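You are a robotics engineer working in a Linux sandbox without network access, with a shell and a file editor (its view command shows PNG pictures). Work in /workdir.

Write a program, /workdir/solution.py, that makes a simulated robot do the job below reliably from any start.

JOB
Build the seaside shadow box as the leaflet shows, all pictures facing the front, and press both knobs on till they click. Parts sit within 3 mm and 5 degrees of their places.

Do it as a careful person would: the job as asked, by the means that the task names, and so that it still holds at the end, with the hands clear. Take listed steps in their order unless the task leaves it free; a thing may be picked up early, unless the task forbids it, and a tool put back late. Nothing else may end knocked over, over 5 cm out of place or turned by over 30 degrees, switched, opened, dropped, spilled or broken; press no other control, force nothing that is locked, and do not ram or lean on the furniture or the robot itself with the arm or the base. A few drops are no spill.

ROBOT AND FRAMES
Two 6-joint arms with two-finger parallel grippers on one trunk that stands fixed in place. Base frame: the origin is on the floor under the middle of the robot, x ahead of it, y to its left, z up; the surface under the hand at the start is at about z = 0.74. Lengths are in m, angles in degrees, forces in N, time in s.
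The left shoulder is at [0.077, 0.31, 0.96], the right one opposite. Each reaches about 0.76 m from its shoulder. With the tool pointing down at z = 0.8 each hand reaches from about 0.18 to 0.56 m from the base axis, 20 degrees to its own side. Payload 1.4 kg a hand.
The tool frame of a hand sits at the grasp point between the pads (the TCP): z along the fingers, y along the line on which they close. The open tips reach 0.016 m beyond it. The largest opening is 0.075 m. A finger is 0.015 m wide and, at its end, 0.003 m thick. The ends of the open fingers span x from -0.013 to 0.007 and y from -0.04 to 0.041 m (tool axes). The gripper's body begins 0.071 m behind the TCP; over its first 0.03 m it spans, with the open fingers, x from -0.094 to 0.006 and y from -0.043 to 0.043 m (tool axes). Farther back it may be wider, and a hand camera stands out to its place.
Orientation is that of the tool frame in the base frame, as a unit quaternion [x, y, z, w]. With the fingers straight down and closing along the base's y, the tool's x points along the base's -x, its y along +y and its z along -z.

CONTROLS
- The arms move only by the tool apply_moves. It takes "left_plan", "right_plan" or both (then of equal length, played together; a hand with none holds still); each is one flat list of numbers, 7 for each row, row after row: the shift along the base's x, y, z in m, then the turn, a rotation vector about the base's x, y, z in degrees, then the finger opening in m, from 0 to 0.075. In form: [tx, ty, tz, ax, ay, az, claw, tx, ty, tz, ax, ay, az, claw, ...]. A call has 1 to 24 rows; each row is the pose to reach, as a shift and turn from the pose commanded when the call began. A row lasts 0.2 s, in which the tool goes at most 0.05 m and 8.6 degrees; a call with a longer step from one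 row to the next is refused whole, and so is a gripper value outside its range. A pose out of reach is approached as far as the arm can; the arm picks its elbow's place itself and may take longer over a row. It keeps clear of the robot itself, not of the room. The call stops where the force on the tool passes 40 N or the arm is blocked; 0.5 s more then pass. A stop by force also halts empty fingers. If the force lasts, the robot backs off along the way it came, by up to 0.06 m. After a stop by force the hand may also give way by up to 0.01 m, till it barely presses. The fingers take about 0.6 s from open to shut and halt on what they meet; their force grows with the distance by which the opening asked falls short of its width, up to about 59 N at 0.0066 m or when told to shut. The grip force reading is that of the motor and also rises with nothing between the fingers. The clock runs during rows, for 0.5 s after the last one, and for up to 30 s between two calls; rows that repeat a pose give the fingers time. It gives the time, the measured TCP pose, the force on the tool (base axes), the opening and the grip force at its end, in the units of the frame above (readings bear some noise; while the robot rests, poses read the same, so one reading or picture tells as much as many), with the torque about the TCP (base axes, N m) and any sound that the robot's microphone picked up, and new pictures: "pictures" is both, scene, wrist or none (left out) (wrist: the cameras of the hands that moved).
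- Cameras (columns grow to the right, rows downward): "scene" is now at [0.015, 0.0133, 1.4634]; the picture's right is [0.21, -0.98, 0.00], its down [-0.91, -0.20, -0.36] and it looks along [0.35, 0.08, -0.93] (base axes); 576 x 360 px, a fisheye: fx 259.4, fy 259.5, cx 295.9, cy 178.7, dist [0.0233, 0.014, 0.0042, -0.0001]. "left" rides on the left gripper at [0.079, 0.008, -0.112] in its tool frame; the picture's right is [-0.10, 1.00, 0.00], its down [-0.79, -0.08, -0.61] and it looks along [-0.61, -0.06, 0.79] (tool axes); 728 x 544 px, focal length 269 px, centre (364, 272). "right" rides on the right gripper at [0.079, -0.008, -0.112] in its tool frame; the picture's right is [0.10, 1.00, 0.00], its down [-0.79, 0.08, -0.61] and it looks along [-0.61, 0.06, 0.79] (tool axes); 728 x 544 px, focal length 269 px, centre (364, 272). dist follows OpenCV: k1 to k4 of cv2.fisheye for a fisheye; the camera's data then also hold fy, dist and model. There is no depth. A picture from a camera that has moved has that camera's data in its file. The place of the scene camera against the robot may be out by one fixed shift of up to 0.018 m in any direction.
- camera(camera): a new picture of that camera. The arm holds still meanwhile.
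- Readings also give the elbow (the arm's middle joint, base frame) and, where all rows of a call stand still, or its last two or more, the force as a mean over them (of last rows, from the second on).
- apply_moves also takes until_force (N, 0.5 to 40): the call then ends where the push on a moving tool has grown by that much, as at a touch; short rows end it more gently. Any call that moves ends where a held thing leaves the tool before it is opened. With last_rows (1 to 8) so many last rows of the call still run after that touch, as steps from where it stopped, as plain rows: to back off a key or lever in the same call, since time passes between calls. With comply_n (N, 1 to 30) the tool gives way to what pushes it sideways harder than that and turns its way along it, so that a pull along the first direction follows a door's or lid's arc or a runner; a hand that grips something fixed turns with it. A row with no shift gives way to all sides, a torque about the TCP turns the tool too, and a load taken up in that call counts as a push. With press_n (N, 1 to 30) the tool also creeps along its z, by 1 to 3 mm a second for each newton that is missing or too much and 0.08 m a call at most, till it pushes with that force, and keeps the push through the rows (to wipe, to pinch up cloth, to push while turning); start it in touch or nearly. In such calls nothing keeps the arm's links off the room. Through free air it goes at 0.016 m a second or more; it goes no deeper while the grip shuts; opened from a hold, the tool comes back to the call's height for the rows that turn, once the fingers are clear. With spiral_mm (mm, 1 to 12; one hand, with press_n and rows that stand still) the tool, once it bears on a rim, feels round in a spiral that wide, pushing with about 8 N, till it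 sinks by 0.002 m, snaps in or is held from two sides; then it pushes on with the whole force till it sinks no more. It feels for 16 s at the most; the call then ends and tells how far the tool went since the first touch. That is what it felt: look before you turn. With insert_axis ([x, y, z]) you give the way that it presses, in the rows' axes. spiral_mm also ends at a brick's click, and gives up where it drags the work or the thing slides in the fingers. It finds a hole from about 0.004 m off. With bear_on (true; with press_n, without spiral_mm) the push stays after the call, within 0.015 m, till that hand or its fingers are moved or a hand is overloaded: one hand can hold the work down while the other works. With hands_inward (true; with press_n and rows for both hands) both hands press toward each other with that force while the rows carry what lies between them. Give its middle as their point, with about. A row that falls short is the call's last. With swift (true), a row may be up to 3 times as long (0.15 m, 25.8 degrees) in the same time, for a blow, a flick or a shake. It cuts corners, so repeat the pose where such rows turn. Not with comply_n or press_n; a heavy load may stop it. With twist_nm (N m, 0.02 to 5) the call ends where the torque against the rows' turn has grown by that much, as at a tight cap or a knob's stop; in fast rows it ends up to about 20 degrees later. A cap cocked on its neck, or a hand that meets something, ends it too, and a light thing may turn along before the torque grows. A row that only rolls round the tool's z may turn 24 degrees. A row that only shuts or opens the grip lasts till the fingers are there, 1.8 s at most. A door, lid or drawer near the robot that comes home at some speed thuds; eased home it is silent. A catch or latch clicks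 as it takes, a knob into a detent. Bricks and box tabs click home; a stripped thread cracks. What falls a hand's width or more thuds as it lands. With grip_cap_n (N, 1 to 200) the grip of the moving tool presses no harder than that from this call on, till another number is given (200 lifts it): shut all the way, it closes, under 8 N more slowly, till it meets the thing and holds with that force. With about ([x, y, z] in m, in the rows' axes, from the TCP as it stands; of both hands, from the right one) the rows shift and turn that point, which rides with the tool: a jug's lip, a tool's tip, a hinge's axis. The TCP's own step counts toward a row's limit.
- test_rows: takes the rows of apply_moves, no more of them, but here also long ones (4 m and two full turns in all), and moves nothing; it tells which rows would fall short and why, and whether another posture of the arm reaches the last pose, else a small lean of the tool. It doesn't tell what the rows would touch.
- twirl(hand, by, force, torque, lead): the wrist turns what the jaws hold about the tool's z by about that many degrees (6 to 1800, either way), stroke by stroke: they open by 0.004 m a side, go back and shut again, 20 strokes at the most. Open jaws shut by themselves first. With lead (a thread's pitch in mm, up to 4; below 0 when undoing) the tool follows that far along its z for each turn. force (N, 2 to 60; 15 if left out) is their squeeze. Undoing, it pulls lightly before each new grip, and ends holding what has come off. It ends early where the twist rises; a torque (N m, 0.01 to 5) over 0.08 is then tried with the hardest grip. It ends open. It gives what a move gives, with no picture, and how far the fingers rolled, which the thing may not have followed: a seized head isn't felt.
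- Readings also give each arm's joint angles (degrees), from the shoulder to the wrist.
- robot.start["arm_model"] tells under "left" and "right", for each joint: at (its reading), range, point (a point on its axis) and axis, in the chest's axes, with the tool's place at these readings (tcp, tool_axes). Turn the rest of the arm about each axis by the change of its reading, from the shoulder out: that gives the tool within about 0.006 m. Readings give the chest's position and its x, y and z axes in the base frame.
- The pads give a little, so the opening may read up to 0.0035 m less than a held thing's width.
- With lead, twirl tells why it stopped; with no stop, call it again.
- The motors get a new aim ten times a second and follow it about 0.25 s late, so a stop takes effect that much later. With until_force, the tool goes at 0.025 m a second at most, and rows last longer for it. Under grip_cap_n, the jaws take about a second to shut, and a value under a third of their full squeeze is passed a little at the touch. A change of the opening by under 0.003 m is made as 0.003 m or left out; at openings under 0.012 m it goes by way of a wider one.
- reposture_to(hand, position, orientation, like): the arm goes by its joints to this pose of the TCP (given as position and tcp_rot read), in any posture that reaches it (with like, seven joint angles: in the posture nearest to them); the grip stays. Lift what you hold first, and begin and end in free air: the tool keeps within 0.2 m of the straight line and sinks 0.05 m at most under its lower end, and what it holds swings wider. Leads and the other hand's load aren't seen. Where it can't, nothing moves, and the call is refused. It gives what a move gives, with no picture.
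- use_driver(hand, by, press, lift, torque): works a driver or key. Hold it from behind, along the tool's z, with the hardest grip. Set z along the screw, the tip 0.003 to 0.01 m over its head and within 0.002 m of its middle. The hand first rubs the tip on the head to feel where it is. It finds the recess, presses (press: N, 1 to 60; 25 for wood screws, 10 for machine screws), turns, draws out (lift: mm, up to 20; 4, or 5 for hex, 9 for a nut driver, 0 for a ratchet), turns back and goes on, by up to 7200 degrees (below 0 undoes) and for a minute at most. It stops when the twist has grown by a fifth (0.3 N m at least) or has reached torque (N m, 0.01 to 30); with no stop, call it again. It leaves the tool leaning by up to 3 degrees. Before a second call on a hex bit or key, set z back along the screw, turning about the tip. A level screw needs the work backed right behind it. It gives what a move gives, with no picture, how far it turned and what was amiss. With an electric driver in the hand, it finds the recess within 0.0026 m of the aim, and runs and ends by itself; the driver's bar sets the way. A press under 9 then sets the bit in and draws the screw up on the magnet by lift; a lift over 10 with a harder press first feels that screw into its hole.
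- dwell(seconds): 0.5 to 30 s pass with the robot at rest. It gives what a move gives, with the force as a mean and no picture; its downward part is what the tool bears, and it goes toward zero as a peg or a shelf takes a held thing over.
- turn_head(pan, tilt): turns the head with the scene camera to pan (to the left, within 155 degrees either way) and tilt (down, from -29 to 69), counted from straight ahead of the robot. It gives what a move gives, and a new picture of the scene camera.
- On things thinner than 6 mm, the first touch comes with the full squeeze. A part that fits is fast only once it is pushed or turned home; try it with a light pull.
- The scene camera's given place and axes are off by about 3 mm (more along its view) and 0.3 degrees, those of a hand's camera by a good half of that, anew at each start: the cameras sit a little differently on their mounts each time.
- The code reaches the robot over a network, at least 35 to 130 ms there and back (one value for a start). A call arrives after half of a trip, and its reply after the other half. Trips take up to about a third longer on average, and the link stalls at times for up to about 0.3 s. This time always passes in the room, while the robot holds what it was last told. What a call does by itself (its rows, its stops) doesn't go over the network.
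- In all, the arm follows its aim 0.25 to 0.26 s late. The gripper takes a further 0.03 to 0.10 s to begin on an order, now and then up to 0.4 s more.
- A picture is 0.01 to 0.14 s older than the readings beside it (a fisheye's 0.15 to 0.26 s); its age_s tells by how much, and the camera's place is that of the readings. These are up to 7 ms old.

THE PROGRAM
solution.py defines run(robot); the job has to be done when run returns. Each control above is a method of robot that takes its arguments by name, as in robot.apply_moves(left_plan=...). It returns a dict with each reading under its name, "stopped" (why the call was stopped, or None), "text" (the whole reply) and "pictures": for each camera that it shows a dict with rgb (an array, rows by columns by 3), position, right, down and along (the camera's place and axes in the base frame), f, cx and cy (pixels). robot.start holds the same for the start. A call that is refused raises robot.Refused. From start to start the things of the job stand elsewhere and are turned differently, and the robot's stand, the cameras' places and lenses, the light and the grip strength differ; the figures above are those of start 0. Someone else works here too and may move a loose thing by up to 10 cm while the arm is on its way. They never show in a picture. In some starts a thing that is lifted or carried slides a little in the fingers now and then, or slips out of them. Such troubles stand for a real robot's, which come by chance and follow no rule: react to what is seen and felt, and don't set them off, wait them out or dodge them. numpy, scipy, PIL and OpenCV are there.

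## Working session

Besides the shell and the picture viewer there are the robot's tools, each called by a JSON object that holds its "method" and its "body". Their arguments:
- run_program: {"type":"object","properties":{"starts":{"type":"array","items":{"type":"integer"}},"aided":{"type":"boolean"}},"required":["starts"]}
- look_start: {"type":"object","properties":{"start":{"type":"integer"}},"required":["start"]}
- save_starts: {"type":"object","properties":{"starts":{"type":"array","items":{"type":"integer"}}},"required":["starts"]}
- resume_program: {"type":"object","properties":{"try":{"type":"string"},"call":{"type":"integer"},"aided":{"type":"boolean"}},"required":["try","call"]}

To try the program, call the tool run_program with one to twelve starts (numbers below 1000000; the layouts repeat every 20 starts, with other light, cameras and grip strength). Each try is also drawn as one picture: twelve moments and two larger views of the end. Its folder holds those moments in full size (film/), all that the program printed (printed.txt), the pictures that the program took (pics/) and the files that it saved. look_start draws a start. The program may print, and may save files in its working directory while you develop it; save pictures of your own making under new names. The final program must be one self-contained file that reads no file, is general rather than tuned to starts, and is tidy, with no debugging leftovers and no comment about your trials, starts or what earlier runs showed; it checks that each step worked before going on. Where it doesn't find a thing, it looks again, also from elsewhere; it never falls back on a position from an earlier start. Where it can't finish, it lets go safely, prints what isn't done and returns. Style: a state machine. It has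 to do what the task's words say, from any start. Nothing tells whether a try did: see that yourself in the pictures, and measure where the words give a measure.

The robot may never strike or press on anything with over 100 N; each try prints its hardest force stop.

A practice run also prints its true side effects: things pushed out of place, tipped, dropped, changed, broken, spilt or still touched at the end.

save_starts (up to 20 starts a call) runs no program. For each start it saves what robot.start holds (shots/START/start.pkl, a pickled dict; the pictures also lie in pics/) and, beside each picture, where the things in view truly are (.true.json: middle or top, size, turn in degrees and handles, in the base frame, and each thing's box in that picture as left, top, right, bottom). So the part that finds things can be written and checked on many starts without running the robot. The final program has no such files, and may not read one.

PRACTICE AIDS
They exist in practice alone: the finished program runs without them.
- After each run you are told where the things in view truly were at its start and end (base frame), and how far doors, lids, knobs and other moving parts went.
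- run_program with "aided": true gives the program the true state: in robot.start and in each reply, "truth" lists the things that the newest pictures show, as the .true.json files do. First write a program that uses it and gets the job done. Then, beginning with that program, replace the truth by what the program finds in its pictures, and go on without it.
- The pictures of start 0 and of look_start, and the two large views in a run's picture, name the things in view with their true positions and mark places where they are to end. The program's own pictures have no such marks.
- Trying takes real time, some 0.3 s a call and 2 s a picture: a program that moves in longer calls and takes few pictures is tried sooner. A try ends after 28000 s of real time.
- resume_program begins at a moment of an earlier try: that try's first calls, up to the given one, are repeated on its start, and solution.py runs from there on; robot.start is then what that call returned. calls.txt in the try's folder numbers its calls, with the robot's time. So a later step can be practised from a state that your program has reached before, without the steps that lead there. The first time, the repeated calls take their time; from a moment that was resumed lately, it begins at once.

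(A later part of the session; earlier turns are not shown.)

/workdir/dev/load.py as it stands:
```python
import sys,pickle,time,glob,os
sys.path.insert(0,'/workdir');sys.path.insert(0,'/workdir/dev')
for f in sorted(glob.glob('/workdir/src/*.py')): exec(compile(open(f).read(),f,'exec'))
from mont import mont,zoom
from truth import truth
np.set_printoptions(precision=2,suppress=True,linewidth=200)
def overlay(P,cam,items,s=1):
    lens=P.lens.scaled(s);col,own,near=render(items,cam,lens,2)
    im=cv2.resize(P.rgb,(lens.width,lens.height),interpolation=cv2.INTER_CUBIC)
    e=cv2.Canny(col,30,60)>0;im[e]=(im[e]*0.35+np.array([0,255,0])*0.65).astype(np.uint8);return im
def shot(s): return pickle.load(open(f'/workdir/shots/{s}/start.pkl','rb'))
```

```bash
cd /workdir && awk '$1>=20 && $1<=175' runs/033_start57/log.txt | grep -v "look#" | cut -c1-200 | head -190
```

```text
  20   76   reach left (0.186 0.480 0.990) (-1.4 -0.0 -2.2)(-0.2 -0.1 -0.0) q (-55 -1 103 78 90 -0) off (-0.1 0.1 -0.1 0.0 0.6 0.4) w74.9
  22   82   reach right (0.373 -0.116 0.878) (0.8 -0.2 0.2)(-0.1 -0.2 -0.1) q (25 30 90 61 90 51) off (-0.2 -0.2 -0.0 -1.1 -0.3 3.7) w33.6
  23   83   settle 0 (-0.2 -0.0 0.7)(0.1 0.0 -0.0) -> (-0.2 -0.0 0.7)(0.1 0.0 -0.0)
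  24   85   glide (-0.1 -0.5 -1.5)(-0.2 0.1 0.1) w33.6 F(-0.7 0.3 0.1) T(-0.01 0.01 0.01)
  27   88   settle 2 (-0.3 -0.6 -3.4)(-0.1 0.1 0.0) -> (0.1 0.2 0.1)(0.6 -0.2 0.2)
  28   89   jaws 15.8 (-0.0 0.6 -0.0)(-0.1 -0.1 0.0) F(0.7 -0.2 0.3) T(0.14 -0.05 -0.03)
  29   93   glide (3.9 3.5 -2.1)(0.5 -1.3 -0.2) w15.8 F(4.1 0.0 0.7) T(0.17 -0.35 -0.13)
  30   97   glide (3.5 1.7 -2.0)(0.5 -1.3 -0.1) w15.8 F(4.6 0.4 1.4) T(0.30 -0.35 -0.18)
  31  101   glide (3.0 2.6 -1.9)(0.5 -1.4 -0.1) w15.8 F(3.5 -0.5 2.3) T(0.12 -0.24 -0.12)
  32  104   glide (2.0 0.7 -1.7)(0.1 -0.6 -0.0) w15.8 F(1.2 -0.8 1.2) T(0.15 0.10 -0.02)
  33  107   glide (1.9 0.9 -1.5)(0.0 -0.8 0.1) w15.8 F(0.1 -0.4 3.2) T(0.16 0.03 -0.02)
  34  109   glide (2.1 0.7 -1.6)(0.0 -0.8 -0.0) w15.8 F(0.9 -0.2 3.0) T(0.13 0.06 0.00)
  35  113   glide (4.3 1.3 -2.3)(0.1 -1.5 -0.5) w15.8 F(3.8 -1.1 1.2) T(0.12 -0.17 -0.15)
  36  117   glide (2.8 0.9 -2.2)(-0.1 -1.1 -0.9) w15.8 F(3.8 0.6 2.4) T(-0.16 0.02 0.03)
  37  120   glide (1.5 -0.6 -2.3)(-0.2 -0.7 0.5) w15.8 F(3.2 -0.6 1.3) T(0.00 -0.09 -0.20)
  38  122    relax  F(-1.2 -1.5 -0.4) T(0.11 0.03 -0.04)
  38  122   towed (-1.0 -0.5 -0.1)(-0.6 0.2 -0.6)
  39  125   jaws 33.8 (0.2 0.3 -0.0)(-0.1 0.0 -0.0) F(0.2 -0.5 -0.0) T(0.00 -0.01 0.01)
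  40  126   glide (-0.1 1.2 2.6)(0.4 -0.2 0.1) w33.8 F(0.3 0.1 -1.5) T(0.00 -0.05 -0.02)
  41  129 STATE arrange surf 
  41  131 STATE pick surf x0 lean-15 yaw180
  43  141   reach left (0.335 0.279 0.804) (0.3 0.9 0.4)(0.2 -0.1 0.3) q (4 15 130 36 75 -92) off (-0.1 0.1 -0.2 0.0 0.6 0.4) w27.8
  44  143   settle 0 (-0.2 -0.3 -0.7)(-0.0 0.2 0.1) -> (-0.2 -0.3 -0.7)(-0.0 0.2 0.1)
  45  144   glide (0.6 0.2 0.1)(-0.2 -0.0 0.1) w27.8 F(-0.3 0.5 1.3) T(-0.01 0.00 0.00)
  49  148   settle 3 (0.4 -1.6 -1.6)(0.1 -0.1 0.1) -> (-0.1 -0.4 -0.1)(0.1 -0.9 -0.2)
  50  150   jaws 3.1 (0.5 -1.1 -0.2)(0.3 -0.2 -0.1) F(-1.1 -0.1 0.6) T(-0.01 -0.02 -0.06)
  51  153   glide (0.1 0.2 0.7)(-0.1 -0.1 0.2) w3.1 F(-0.3 0.2 -1.3) T(-0.02 -0.01 -0.02)
  51  153 STATE carry surf 
  51  153   reach left (0.324 -0.038 0.903) NO WAY
  53  163   reach right (0.186 -0.480 0.990) (0.3 -0.6 0.7)(0.1 -0.3 -0.0) q (-53 -2 104 79 90 -2) off (-0.2 -0.2 -0.0 -1.0 0.0 3.8) w33.8
  55  172   reach left (0.324 -0.038 0.903) (-0.7 -0.0 -1.2)(-0.3 -0.1 0.1) q (52 35 75 65 76 -69) off (-0.2 0.2 -0.1 -0.3 0.4 0.3) w3.1
  58  189   reach right (0.470 -0.171 0.903) (-0.5 1.7 -1.2)(0.4 -0.0 0.2) q (11 45 61 77 59 -67) off (-0.2 -0.2 -0.0 -1.0 0.0 3.8) w33.8
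  59  191     spot surf 350:0.71 d5.0 (-0.4 0.4 -0.6)(0.3 0.2 0.1) err(0 -2 -1) y0.2 t1/1 => (-0.8 -0.4 120.3)(0.2 0.8 0.0)
  59  191 STATE insert surf in hand (0.1 0.0 0.8)(-0.4 -0.4 0.0) eyes 2
  59  191   settle 0 (0.8 0.4 -2.7)(-0.2 -0.8 -0.0) -> (0.8 0.4 -2.7)(-0.2 -0.8 -0.0)
  60  198   glide (1.0 -0.4 -1.9)(-0.3 -0.3 -0.2) w3.1 F(0.3 0.8 1.3) T(0.03 -0.03 0.02)
  61  199   settle 1 (1.2 -0.6 -2.9)(-0.3 -0.3 -0.2) -> (0.1 1.3 0.5)(0.3 0.1 0.1)
  62  200     spot surf 221:0.93 d1.2 (-1.1 -0.6 -2.2)(-0.0 0.1 -0.1) err(-1 0 -4) y-0.0 t0/0 => (-1.3 -1.9 10.9)(-0.3 -0.1 -0.2)
  63  203     spot surf 342:0.50 d1.0 (0.4 0.2 0.3)(0.7 -0.0 0.2) err(0 -1 -4) y0.0 t0/0 => (-0.9 -0.4 10.0)(0.1 0.1 -0.2)
  66  207   settle 3 (0.9 0.4 3.6)(-0.1 -0.1 0.2) -> (0.1 -0.8 -0.4)(-0.4 0.2 -0.2)
  67  209     spot surf 250:0.89 d0.5 (-0.1 -0.1 0.5)(-0.2 -0.1 -0.1) err(-1 -0 -3) y0.3 t0/1 => (-0.2 0.6 14.5)(0.2 -0.3 0.1)
  68  211     spot surf 350:0.48 d0.7 (0.1 0.0 0.1)(0.0 0.0 0.0) err(-0 -1 -3) y0.2 t0/1 => (-0.1 1.8 14.1)(-0.0 -0.3 -0.0)
  70  213   settle 2 (0.1 -1.8 -1.5)(0.0 0.3 0.0) -> (0.1 0.2 0.9)(0.5 0.2 0.2)
  71  215    down (1.2 3.4 8.8)(-0.0 -0.5 0.1) F(-0.8 1.4 0.8) T(0.00 -0.01 -0.03)
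  72  220    push (2, 0.6) (0.4 1.7 7.0)(-0.0 -0.1 -0.2) F(0.4 -0.9 2.9) T(-0.02 -0.02 0.00)
  73  226    push (2, 1.3) (-0.9 2.8 6.9)(0.4 0.2 -0.0) F(1.0 -1.2 2.2) T(0.01 0.00 0.00)
  74  233    push (3, 2.0) (-1.2 3.2 6.8)(0.4 0.2 0.1) F(0.8 -0.1 3.6) T(-0.03 0.02 0.01)
  76  241    push (4, 2.4) (-0.9 3.0 6.7)(0.4 0.2 0.1) F(1.0 -0.3 4.4) T(-0.03 -0.02 -0.04)
  77  243    relax (-0.5 5.7 8.0)(0.7 0.1 0.2) F(2.3 -3.2 -0.9) T(-0.01 0.03 0.03)
  77  243   lowered (0, 0) h8.0
  78  244     spot surf 187:0.84 d1.1 (-1.2 0.4 0.3)(0.0 0.1 -0.0) err(-1 0 -2) y0.3 t1/0 => (-1.8 6.0 8.2)(0.7 0.2 0.1)
  79  247     spot surf 358:0.44 d1.0 (0.1 0.1 0.0)(0.2 -0.0 0.1) err(1 -0 -3) y0.5 t1/0 => (-2.0 7.7 7.7)(0.7 0.1 0.4)
  80  249   glide (0.0 -0.6 0.3)(-0.0 -0.0 -0.1) w3.1 F(0.0 -0.4 -1.3) T(0.00 0.02 -0.02)
  82  252   settle 2 (2.0 -8.3 -0.7)(-0.8 -0.1 -0.4) -> (0.7 -0.2 0.2)(0.4 -0.1 0.1)
  83  254     spot surf 252:0.70 d0.6 (-0.5 0.1 0.0)(-0.1 0.0 -0.0) err(-1 -0 -3) y0.1 t1/1 => (-1.2 0.3 13.5)(-0.5 0.1 -0.1)
  84  256     spot surf 350:0.47 d0.6 (0.1 0.0 0.1)(0.0 0.0 0.0) err(1 -1 -3) y0.3 t1/1 => (-1.6 1.8 13.1)(-0.5 0.1 0.2)
  90  264   settle 6 (1.6 -1.8 -0.5)(0.5 -0.1 -0.2) -> (0.6 1.0 0.2)(1.1 0.1 -0.0)
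  91  265    down (0.9 1.8 7.5)(-0.9 -0.1 -0.1) F(-2.0 1.9 1.5) T(0.01 -0.03 -0.01)
  92  271    push (2, 0.6) (0.5 2.0 7.2)(0.1 -0.1 0.0) F(1.6 -1.7 3.9) T(0.10 -0.06 0.02)
  93  277    push (2, 1.3) (0.2 3.2 7.0)(0.5 0.0 -0.2) F(0.5 -0.3 2.1) T(-0.01 0.04 -0.01)
  94  284    push (3, 2.0) (0.4 4.1 7.0)(0.6 0.0 -0.3) F(0.5 -0.4 3.8) T(-0.06 0.00 0.01)
  96  294    push (4, 2.4) (-0.2 2.9 7.0)(0.4 0.0 0.1) F(0.5 -0.7 5.3) T(-0.01 0.00 0.02)
  97  296    relax (0.3 4.7 7.7)(0.6 -0.1 0.1) F(0.6 -2.0 -0.6) T(0.06 0.00 0.03)
  97  296   lowered (0, 0) h7.7
  98  298     spot surf 152:0.93 d1.1 (-0.2 0.0 0.5)(-0.1 0.3 -0.1) err(0 1 -2) y0.1 t1/0 => (-0.1 4.6 8.1)(0.6 0.1 -0.0)
  99  300     spot surf 365:0.46 d1.0 (0.1 0.1 0.1)(0.2 0.0 0.0) err(1 -0 -3) y-0.1 t1/0 => (0.3 5.7 7.8)(0.5 0.3 -0.2)
 100  302   glide (-0.8 -0.2 0.8)(-0.0 -0.1 -0.0) w3.1 F(-0.2 -0.2 -0.7) T(0.01 -0.01 0.02)
 102  305   settle 2 (-1.0 -5.9 -0.4)(-0.6 -0.4 0.2) -> (-0.1 0.4 -1.1)(0.6 -0.3 -0.1)
 103  307     spot surf 261:0.96 d0.6 (-0.0 -0.3 0.1)(-0.7 -0.1 -0.2) err(-0 -0 -2) y0.0 t1/1 => (0.0 -0.6 14.8)(-1.3 0.3 -0.1)
 104  309     spot surf 346:0.50 d0.6 (0.1 0.1 0.1)(0.2 -0.0 0.1) err(1 -1 -3) y0.1 t1/1 => (0.2 0.9 14.5)(-1.3 0.3 -0.0)
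 110  316   settle 6 (-0.2 0.3 -1.9)(1.3 -0.3 0.0) -> (-0.0 0.1 -0.0)(1.1 -0.6 0.1)
 111  317    down (0.1 1.0 7.9)(-1.2 0.8 -0.1) F(-1.3 2.4 3.2) T(-0.08 0.04 -0.02)
 112  323    push (2, 0.6) (-0.0 1.2 7.7)(-0.1 0.2 -0.1) F(0.6 -0.2 3.3) T(0.06 0.01 -0.06)
 113  330    push (2, 1.3) (-0.8 1.8 7.8)(0.0 0.2 -0.0) F(0.1 -0.2 3.2) T(0.01 -0.01 0.01)
 114  336    push (3, 2.0) (-0.5 1.8 7.6)(0.2 0.2 0.1) F(1.1 -1.3 5.0) T(0.08 -0.02 -0.04)
 116  345    push (4, 2.4) (-0.6 1.9 7.5)(-0.1 0.2 -0.2) F(0.1 0.1 5.5) T(-0.01 0.00 0.01)
 117  346    relax (-0.2 2.0 8.3)(0.0 0.2 -0.3) F(-0.5 -0.2 -0.1) T(-0.02 0.02 -0.03)
 117  346   lowered (0, 1.2) h8.3
 118  348     spot surf 198:0.73 d1.1 (-0.5 0.3 -0.1)(-0.1 0.2 -0.1) err(-1 0 -2) y-0.2 t0/0 => (-0.8 2.3 8.2)(-0.1 0.4 -0.4)
 119  350     spot surf 347:0.40 d1.0 (0.2 0.1 0.1)(0.4 -0.0 0.1) err(1 -0 -2) y-0.0 t0/0 => (-1.0 3.6 7.9)(0.0 0.4 -0.2)
 120  352   glide (-0.3 0.2 0.7)(0.1 -0.1 -0.0) w3.1 F(-0.3 0.9 -2.2) T(0.01 0.03 0.02)
 121  354   settle 1 (0.7 -3.4 -0.5)(0.0 -0.5 0.1) -> (0.7 0.1 -0.1)(0.9 -0.3 -0.1)
 122  355     spot surf 240:0.80 d0.6 (0.1 -0.0 0.0)(-0.2 -0.1 -0.1) err(-0 0 -2) y0.1 t1/1 => (-0.5 -0.2 13.7)(-1.1 0.1 -0.0)
 123  357     spot surf 354:0.49 d0.6 (0.1 0.1 0.1)(0.2 -0.0 0.1) err(1 -1 -2) y0.1 t1/1 => (-0.4 1.2 13.7)(-1.1 0.1 -0.0)
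 129  364   settle 6 (0.4 -2.4 -1.0)(1.1 -0.1 0.0) -> (0.1 0.7 0.8)(1.8 -0.2 0.0)
 130  366    down (0.7 0.5 8.3)(-0.1 -0.3 -0.0) F(1.0 -2.0 -0.3) T(0.01 -0.01 -0.02)
 131  373    push (2, 0.6) (-0.1 -2.6 2.7)(-0.3 -0.1 -0.1) F(1.5 -1.7 0.5) T(-0.02 0.00 -0.02)
 132  374    down (-0.4 -1.6 -0.9)(-0.3 -0.1 0.1) F(-1.9 1.2 2.2) T(0.07 -0.05 -0.01)
 133  375    relax (-0.7 -1.5 -0.5)(-0.3 -0.1 0.1) F(-0.7 -0.3 0.3) T(0.01 -0.04 0.04)
 133  375   lowered (0, -1.2) h-0.5
 134  376     spot surf 128:0.99 d1.2 (-0.4 0.4 -0.2)(-0.1 0.2 -0.1) err(-0 0 -2) y0.1 t0/1 => (-1.1 -1.1 -0.7)(-0.3 0.0 -0.0)
 135  379     spot surf 324:0.56 d1.0 (0.2 0.1 0.1)(0.4 -0.0 0.1) err(1 -0 -2) y0.2 t0/1 => (-1.0 -0.1 -1.0)(-0.2 0.1 0.0)
 135  379 STATE release surf 
 135  379   settle 0 (-0.0 -0.0 0.0)(0.2 -0.1 -0.0) -> (-0.0 -0.0 0.0)(0.2 -0.1 -0.0)
 136  381    relax (-1.0 -1.2 -0.7)(0.1 0.0 0.1) F(-1.4 0.2 -1.1) T(-0.03 0.00 0.02)
 137  383     spot surf 328:0.55 d0.7 (0.1 0.0 -0.0)(0.2 -0.0 0.0) err(1 -0 -2) y0.2 t0/1 => (-1.0 -0.0 -1.0)(-0.0 0.1 0.0)
 137  383   settle 0 (0.0 0.0 0.0)(0.0 -0.1 -0.0) -> (0.0 0.0 0.0)(0.0 -0.1 -0.0)
 138  384   jaws 28.1 (-0.1 -1.1 -0.2)(-0.3 -0.0 0.1) F(-1.4 1.2 -0.3) T(-0.01 0.00 -0.02)
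 139  388   glide (0.1 -2.0 -1.6)(-0.2 0.2 -0.1) w28.1 F(-0.2 0.0 -1.7) T(0.03 -0.03 0.00)
 139  388 STATE inspect surf 
 140  390     spot surf 231:0.95 d1.3 (-0.2 0.1 0.1)(-0.9 0.3 -0.0) err(0 -1 -1) y0.1 t1/0 => (-0.1 0.0 0.1)(-0.9 0.3 0.0)
 141  391     spot surf 343:0.82 d0.9 (-0.1 -0.1 -0.1)(0.7 -0.1 0.0) err(0 -1 -1) y0.2 t0/0 => (-0.2 -0.0 -0.1)(-0.1 0.3 0.0)
 141  391 STATE pick beach huts x0 lean-15 yaw180
 142  395   reach left (0.321 0.133 0.823) (0.5 -0.6 -0.7)(-0.3 0.2 -0.3) q (32 16 122 34 76 -63) off (0.0 0.3 0.0 -0.4 0.5 0.5) w28.1
 143  397   settle 0 (-0.5 -2.0 -1.5)(-0.2 0.4 -0.0) -> (-0.5 -2.0 -1.5)(-0.2 0.4 -0.0)
 144  399   glide (-0.8 -0.1 -0.0)(-0.0 0.1 0.1) w28.1 F(1.3 0.0 0.9) T(0.03 0.03 -0.01)
 148  403   settle 3 (-0.4 -1.7 -1.9)(0.1 0.1 0.0) -> (-0.2 0.2 0.4)(0.2 -0.1 0.2)
 149  404   jaws 2.9 (0.7 -0.7 0.1)(0.1 0.2 -0.3) F(-1.1 0.6 0.8) T(0.00 -0.01 0.02)
 150  408   glide (-0.4 -0.5 -0.3)(-0.2 0.2 0.1) w2.9 F(0.0 -0.2 -1.0) T(-0.03 -0.02 0.03)
 150  408 STATE carry beach huts 
 151  415   reach left (0.359 -0.017 0.920) (-0.8 0.6 1.8)(-0.0 0.1 -0.2) q (47 37 68 71 75 -74) off (0.0 0.4 0.0 -0.5 0.5 0.5) w2.9
 152  419   reach right (0.209 -0.125 0.945) NO WAY
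 152  419   reach right (0.474 -0.169 0.903) (0.0 0.0 0.0)(0.0 0.0 0.0) q (11 46 60 77 59 -67) off (-0.2 -0.2 -0.1 -1.1 -0.2 3.8) w33.8
 153  424     spot beach huts 185:0.53 d4.3 (-0.6 0.0 -0.2)(-0.0 0.1 -0.0) err(0 -2 -1) y-0.5 t1/0 => (-0.6 -0.2 121.0)(-0.3 0.3 0.4)
 153  424 STATE insert beach huts in hand (-0.2 0.0 -0.5)(-0.0 -0.2 0.0) eyes 2
 153  424   settle 0 (0.5 0.1 -1.4)(0.3 -0.3 -0.4) -> (0.5 0.1 -1.4)(0.3 -0.3 -0.4)
 154  430   glide (-0.1 -1.0 -1.3)(-0.1 -0.0 -0.0) w2.9 F(-0.7 0.2 1.2) T(0.03 -0.01 0.04)
 154  430   settle 0 (-0.1 -1.2 -2.3)(-0.1 -0.0 -0.0) -> (-0.1 -1.2 -2.3)(-0.1 -0.0 -0.0)
 155  431     spot beach huts 159:0.81 d1.0 (-0.0 -0.0 -0.3)(-0.6 -0.3 -0.3) err(0 0 -1) y-0.1 t1/0 => (0.0 1.1 15.6)(-0.4 -0.3 -0.3)
 156  433     spot beach huts 165:0.51 d1.1 (0.0 0.1 0.0)(0.3 -0.0 0.1) err(1 -1 -0) y-0.2 t0/0 => (0.6 2.4 15.5)(-0.4 -0.1 -0.4)
 162  441   settle 6 (-0.6 -2.4 -2.9)(0.4 0.1 0.4) -> (0.3 0.4 -0.5)(1.1 -0.0 0.6)
 163  443    down (1.8 1.7 9.0)(-1.1 -0.0 -0.3) F(-0.3 0.8 1.5) T(0.01 0.04 -0.08)
 164  449    push (2, 0.6) (0.4 1.0 8.7)(-0.1 -0.1 -0.0) F(1.4 -1.4 3.2) T(-0.02 0.01 -0.01)
 165  455    push (2, 1.3) (-1.4 5.0 6.9)(1.0 0.3 -0.0) F(1.9 -2.1 0.8) T(0.03 -0.01 -0.01)
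 166  462    push (2, 0.6) (-0.9 4.3 4.5)(0.7 0.2 -0.3) F(0.0 0.0 0.3) T(-0.03 -0.05 -0.01)
 167  469    push (2, 0.6) (-1.1 4.0 1.3)(0.6 0.3 -0.2) F(0.8 -0.8 0.2) T(0.01 -0.02 0.01)
 168  470    down (-0.1 4.9 -0.1)(0.6 -0.0 0.2) F(-1.4 1.8 1.2) T(-0.02 -0.05 -0.02)
 169  472    relax (-0.8 5.5 1.1)(0.7 -0.2 0.4) F(-0.7 1.1 -1.3) T(-0.01 -0.03 0.02)
 169  472   lowered (0, 0) h1.1
 170  473     spot beach huts 112:0.87 d1.0 (-0.1 0.7 -0.9)(0.0 0.2 -0.2) err(1 -0 -2) y-0.7 t1/1 => (-1.2 6.1 0.2)(0.7 0.1 0.1)
 171  475     spot beach huts 177:0.49 d1.0 (0.2 0.1 0.1)(0.3 -0.2 0.1) err(1 -1 -2) y-0.6 t1/1 => (-0.7 7.3 0.0)(0.7 0.1 0.1)
 172  477   glide (-1.0 -0.5 -2.6)(-0.2 0.1 0.1) w2.9 F(-1.1 2.0 -1.1) T(0.00 -0.03 -0.03)
 174  480   settle 2 (-0.4 -8.0 -3.7)(-0.9 0.0 -0.0) -> (0.4 0.2 -0.3)(0.2 0.2 -0.1)
 175  481     spot beach huts 161:0.78 d0.7 (-0.2 0.0 0.2)(-0.2 -0.4 -0.1) err(0 -0 -2) y-0.8 t1/0 => (-0.7 -0.2 14.2)(-0.4 -0.6 -0.0)
```

```bash
cd /workdir && awk '$1<=20' runs/033_start57/log.txt | cut -c1-200;  awk '$1>=55 && $1<=68' runs/033_start57/log.txt | cut -c1-200
```

```text
   0    0 STATE survey surf 
   1    3   reach left (0.186 0.480 0.990) (-0.9 0.9 -0.3)(0.2 0.3 0.1) q (-55 -2 104 77 90 0) off (0.0 0.0 0.0 0.0 0.0 0.0) w74.9
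   3    8   reach right (0.186 -0.480 0.990) (0.1 1.7 -0.7)(0.5 0.3 -0.2) q (-55 -2 104 78 91 -0) off (0.0 0.0 0.0 0.0 0.0 0.0) w74.9
   4   13   seek cutout board True (0.428 0.205 0.740) -96 
   4   14   seek panel board True (0.414 -0.404 0.740) -85 err(-1 -6 -0) y-0.3 t0/0
   4   15   seek box True (0.454 -0.073 0.740) -119 err(-4 -2 -1) y0.5 t0/0
   4   16   seek leaflet True (0.627 -0.074 0.740) -88 
   4   16   seek top frame True (0.335 -0.361 0.759) 60 err(-1 -2 2) y-0.0 t1/0
   4   16   seek front knob True (0.454 -0.499 0.747) -0 err(3 -5 -0) y-28.0 t0/0
   4   16   seek back knob True (0.523 -0.506 0.747) -0 err(2 -5 -0) y3.0 t0/0
   4   16 STATE calibrate surf 
   5   23   reach right (0.374 -0.391 0.957) (1.9 -0.3 0.1)(-0.3 -0.5 0.2) q (-17 16 91 67 90 4) off (0.0 0.0 0.0 0.0 0.0 0.0) w74.9
   6   27   look#1R panel board  500:0.92:0.92 d12.7 (-6.6 -8.2 -0.2)(-1.9 -0.6 3.9) err(2 -2 -0) y-0.3 t0/0 
   7   29   wait
   8   30   look#2R panel board  500:0.90:0.92 d12.7 (-6.6 -8.1 -0.2)(-1.9 -0.6 4.0) err(2 -2 -0) y-0.3 t0/0 
   8   31   fingers True (-1.2 -0.1 3.7)(0.3 -0.1 0.1)
   9   35   reach right (0.405 -0.077 0.958) (0.4 1.1 1.6)(0.3 -0.1 -0.0) q (27 23 83 63 90 71) off (-0.1 -0.0 -0.1 -1.7 -0.7 3.9) w74.9
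  10   37   look#3R box  500:0.96:0.98 d3.6 (-5.7 -4.1 2.0)(-0.4 1.2 0.1) err(-0 -1 -1) y0.6 t0/0 
  10   37   fingers True (-1.3 -0.1 3.8)(0.3 -0.0 0.1)
  12   43   reach right (0.186 -0.480 0.990) (-1.4 0.4 -0.9)(-0.1 0.3 -0.2) q (-53 -2 104 79 90 -3) off (-0.2 -0.1 -0.0 -1.1 -0.3 3.7) w74.9
  14   47   reach left (0.389 0.217 0.957) (2.1 0.9 1.4)(0.4 -0.4 -0.0) q (13 19 88 68 89 4) off (0.0 0.0 0.0 0.0 0.0 0.0) w74.9
  15   50   look#4L cutout board  500:0.99:0.98 d13.2 (3.2 -0.7 0.6)(-0.1 -0.2 -0.7) err(-0 -0 -1) y0.4 t0/0 
  15   50   fingers True (1.2 -0.2 1.9)(0.2 0.1 -0.0)
  17   57   reach left (0.405 -0.067 0.957) (-0.4 -0.1 0.4)(-0.2 0.1 0.1) q (42 44 51 73 92 90) off (-0.0 -0.1 -0.1 -0.2 0.2 0.6) w74.9
  18   59   look#5L box  500:0.94:0.97 d3.6 (3.8 0.3 2.3)(0.1 -0.7 -0.0) err(0 -1 -1) y0.5 t0/0 
  18   59   fingers True (1.3 0.1 1.9)(0.3 0.1 -0.1)
  18   59 STATE arrange surf 
  18   65 STATE drag surf box (0.458 -0.072) -119 -> (0.350 -0.058) -120
  20   76   reach left (0.186 0.480 0.990) (-1.4 -0.0 -2.2)(-0.2 -0.1 -0.0) q (-55 -1 103 78 90 -0) off (-0.1 0.1 -0.1 0.0 0.6 0.4) w74.9
  55  172   reach left (0.324 -0.038 0.903) (-0.7 -0.0 -1.2)(-0.3 -0.1 0.1) q (52 35 75 65 76 -69) off (-0.2 0.2 -0.1 -0.3 0.4 0.3) w3.1
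  56  176   look#11L box  500:0.87:0.94 d4.0 (1.6 2.5 1.6)(0.1 -0.4 0.0) err(0 -1 -1) y0.2 t0/0 
  58  189   reach right (0.470 -0.171 0.903) (-0.5 1.7 -1.2)(0.4 -0.0 0.2) q (11 45 61 77 59 -67) off (-0.2 -0.2 -0.0 -1.0 0.0 3.8) w33.8
  59  191   look#12R box  500:0.95:0.93 d3.2 (1.4 0.5 -0.8)(0.3 -0.6 0.1) err(0 -1 -1) y0.2 t0/0 
  59  191     spot surf 350:0.71 d5.0 (-0.4 0.4 -0.6)(0.3 0.2 0.1) err(0 -2 -1) y0.2 t1/1 => (-0.8 -0.4 120.3)(0.2 0.8 0.0)
  59  191 STATE insert surf in hand (0.1 0.0 0.8)(-0.4 -0.4 0.0) eyes 2
  59  191   settle 0 (0.8 0.4 -2.7)(-0.2 -0.8 -0.0) -> (0.8 0.4 -2.7)(-0.2 -0.8 -0.0)
  60  198   glide (1.0 -0.4 -1.9)(-0.3 -0.3 -0.2) w3.1 F(0.3 0.8 1.3) T(0.03 -0.03 0.02)
  61  199   settle 1 (1.2 -0.6 -2.9)(-0.3 -0.3 -0.2) -> (0.1 1.3 0.5)(0.3 0.1 0.1)
  62  200   look#13R box  500:0.95:0.93 d0.5 (0.0 0.0 0.1)(0.0 -0.0 0.0) err(-0 -1 -1) y0.2 t0/0 
  62  200     spot surf 221:0.93 d1.2 (-1.1 -0.6 -2.2)(-0.0 0.1 -0.1) err(-1 0 -4) y-0.0 t0/0 => (-1.3 -1.9 10.9)(-0.3 -0.1 -0.2)
  63  202   look#14L box  500:0.58:0.83 d3.2 (-0.5 0.1 1.8)(0.1 -0.1 0.0) err(0 -1 -1) y0.2 t0/0 
  63  203     spot surf 342:0.50 d1.0 (0.4 0.2 0.3)(0.7 -0.0 0.2) err(0 -1 -4) y0.0 t0/0 => (-0.9 -0.4 10.0)(0.1 0.1 -0.2)
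  66  207   settle 3 (0.9 0.4 3.6)(-0.1 -0.1 0.2) -> (0.1 -0.8 -0.4)(-0.4 0.2 -0.2)
  67  209   look#15R box  500:0.93:0.92 d0.3 (0.0 0.1 0.1)(0.0 -0.0 0.0) err(0 -1 -1) y0.2 t0/0 
  67  209     spot surf 250:0.89 d0.5 (-0.1 -0.1 0.5)(-0.2 -0.1 -0.1) err(-1 -0 -3) y0.3 t0/1 => (-0.2 0.6 14.5)(0.2 -0.3 0.1)
  68  211   look#16L box  500:0.56:0.73 d1.6 (-0.4 0.1 0.6)(0.0 -0.0 0.0) err(0 -1 -1) y0.2 t0/0 
  68  211     spot surf 350:0.48 d0.7 (0.1 0.0 0.1)(0.0 0.0 0.0) err(-0 -1 -3) y0.2 t0/1 => (-0.1 1.8 14.1)(-0.0 -0.3 -0.0)
```

```bash
cd /workdir && python3 dev/lk.py 033_start57 15,16 230,130,500,400
```

```text
15 [1.8516383681145665, {'agreement': array([1.  , 1.  , 1.  , 1.  , 0.  , 1.  , 1.  , 0.99, 1.  , 1.  , 1.  , 1.  , 1.  , 0.  , 1.  , 0.4 , 1.  , 1.  , 1.  , 1.  , 1.  , 1.  , 1.  , 1.  , 1.  , 1.  , 1.  , 1.  , 1.  , 1.  , 1.  , 0.  ,
       1.  , 1.  , 0.  , 1.  , 1.  , 1.  , 0.  , 1.  , 1.  , 1.  , 1.  , 1.  , 1.  , 1.  , 1.  , 1.  , 0.  , 1.  , 1.  , 1.  , 1.  , 0.8 , 1.  , 1.  , 0.  , 1.  , 1.  , 1.  , 1.  , 1.  , 0.93, 1.  ,
       1.  , 1.  , 1.  , 1.  , 1.  , 1.  , 1.  , 0.  , 0.  , 1.  , 1.  , 1.  , 0.  , 1.  , 0.72, 1.  , 1.  , 1.  , 0.81, 1.  , 0.  , 1.  , 1.  , 1.  , 1.  , 1.  , 1.  , 0.  , 1.  , 1.  , 1.  , 1.  ,
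       1.  , 1.  , 1.  , 1.  , 0.  , 1.  , 1.  , 1.  , 1.  , 1.  , 1.  , 0.41, 1.  , 1.  , 1.  , 1.  , 0.69, 1.  , 1.  , 1.  , 1.  , 1.  , 1.  , 0.9 , 1.  , 1.  , 1.  , 1.  , 1.  , 1.  , 1.  , 1.  ,
       0.  , 0.  , 1.  , 1.  , 1.  , 1.  , 1.  , 0.8 , 0.  , 1.  , 1.  , 1.  , 1.  , 1.  , 1.  , 1.  , 1.  , 1.  , 1.  , 1.  , 1.  , 0.  , 1.  , 0.69, 1.  , 1.  , 1.  , 1.  , 1.  , 1.  , 1.  , 1.  ,
       1.  , 1.  , 1.  , 1.  , 0.74, 1.  , 1.  , 1.  , 0.  , 1.  , 1.  , 1.  , 1.  , 1.  , 1.  , 1.  , 1.  , 1.  , 1.  , 1.  , 0.  , 0.57, 1.  , 1.  , 1.  , 1.  , 1.  , 0.77, 1.  , 1.  , 0.86, 0.54,
       1.  , 1.  , 1.  , 0.  , 1.  , 1.  , 1.  , 1.  , 1.  , 1.  , 1.  , 0.64, 0.73, 1.  , 1.  , 1.  , 1.  , 1.  , 1.  , 1.  , 1.  , 0.  , 1.  , 1.  , 1.  , 1.  , 1.  , 1.  , 0.91, 1.  , 1.  , 1.  ,
       1.  , 1.  , 1.  , 1.  , 0.94, 1.  , 1.  , 1.  , 1.  , 1.  , 1.  , 1.  , 1.  , 0.61, 1.  , 1.  , 1.  , 0.  , 1.  , 1.  , 1.  , 1.  , 1.  , 1.  , 1.  , 0.95], dtype=float32), 'count': 250, 'share': 0.8894799947738647, 'seen': True, 'clear': True, 'missing': False}]
16 [1.2947011511050905, {'agreement': array([0.  , 1.  , 1.  , 0.07, 1.  , 1.  , 1.  , 0.32, 0.  , 1.  , 1.  , 0.25, 0.21, 0.73, 1.  , 0.  , 0.74, 0.37, 1.  , 1.  , 0.39, 1.  , 0.51, 1.  , 0.  , 1.  , 0.49, 0.64, 0.1 , 0.1 , 1.  , 0.  ,
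       0.  , 0.  , 0.  , 0.03, 0.31, 1.  , 0.  , 0.  , 1.  , 0.  , 0.3 , 0.  , 0.  , 0.65, 0.  , 1.  , 1.  , 1.  , 1.  , 0.51, 0.  , 0.55, 0.  , 1.  , 0.  , 0.  , 1.  , 0.12, 0.  , 0.08, 1.  , 1.  ,
       0.59, 1.  , 0.  , 0.  , 1.  , 1.  , 0.  , 1.  , 1.  , 0.  , 0.  , 1.  , 0.21, 0.06, 0.  , 0.49, 0.  , 0.  , 1.  , 0.41, 0.28, 0.51, 1.  , 0.  , 1.  , 1.  , 1.  , 1.  , 1.  , 1.  , 1.  , 1.  ,
       0.38, 0.24, 0.  , 1.  , 0.  , 0.  , 0.  , 1.  , 0.78, 1.  , 1.  , 1.  , 1.  , 1.  , 1.  , 0.4 , 1.  , 0.23, 0.  , 0.23, 1.  , 1.  , 1.  , 0.  , 0.  , 0.  , 0.  , 0.  , 0.33, 0.5 , 0.  , 0.76,
       0.  , 0.48, 0.42, 0.  , 1.  , 0.  , 1.  , 0.  , 0.19, 0.  , 0.52, 0.  , 1.  , 0.13, 0.72, 0.  , 0.  , 0.  , 1.  , 1.  , 0.59, 1.  , 0.68, 1.  , 0.08, 0.21, 0.  , 0.  , 1.  , 0.  , 1.  , 1.  ,
       1.  , 0.  , 0.45, 0.  , 0.  , 1.  , 0.  , 0.  , 1.  , 0.  , 0.  , 0.45, 0.  , 1.  , 0.32, 0.  , 1.  , 0.  , 0.1 , 1.  , 1.  , 0.  , 1.  , 0.  , 0.32, 0.28, 0.  , 1.  , 0.3 , 0.  , 0.  , 1.  ,
       0.  , 0.13, 1.  , 0.  , 0.39, 1.  , 1.  , 0.48, 0.7 , 1.  , 0.1 , 0.  , 0.32, 0.  , 0.  , 1.  , 0.  , 0.  , 1.  , 0.39, 0.59, 0.  , 1.  , 0.27, 1.  , 1.  , 0.  , 1.  , 0.  , 0.  , 1.  , 0.  ,
       0.37, 0.29, 1.  , 0.05, 0.  , 1.  , 0.  , 1.  , 1.  , 1.  , 0.96, 0.33, 1.  , 0.35, 0.  , 1.  , 0.02, 1.  , 0.  , 0.  , 1.  , 0.3 , 0.  , 0.  , 0.  , 1.  , 0.  , 1.  , 1.  , 1.  , 1.  , 0.74,
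       1.  , 1.  , 1.  , 1.  , 0.  , 1.  , 0.  , 1.  , 0.  , 1.  , 1.  , 0.38, 1.  , 0.  , 0.  , 0.07, 0.  , 0.39, 1.  , 0.55, 1.  , 0.  , 0.  , 0.  , 1.  , 1.  , 0.  , 0.49, 1.  , 0.3 , 0.  , 1.  ,
       0.  , 1.  , 0.  , 0.  , 0.22, 1.  , 0.  , 0.14, 1.  , 0.24, 1.  , 0.1 , 1.  , 0.24, 0.  , 0.  , 1.  , 0.34, 0.  , 1.  , 0.  , 0.  , 0.  , 0.13, 0.1 , 1.  , 0.18, 0.28, 1.  , 1.  , 1.  , 0.  ,
       1.  , 1.  , 0.  , 0.03, 1.  , 0.47, 1.  , 0.  , 0.  , 0.  , 1.  , 1.  , 0.  , 0.7 , 0.  , 0.  , 0.3 , 0.  , 1.  , 0.  , 0.  , 0.13, 0.85, 1.  , 1.  , 1.  , 0.  , 0.  , 0.  , 0.16],
      dtype=float32), 'count': 350, 'share': 0.47623178362846375, 'seen': True, 'clear': False, 'missing': False}]
```

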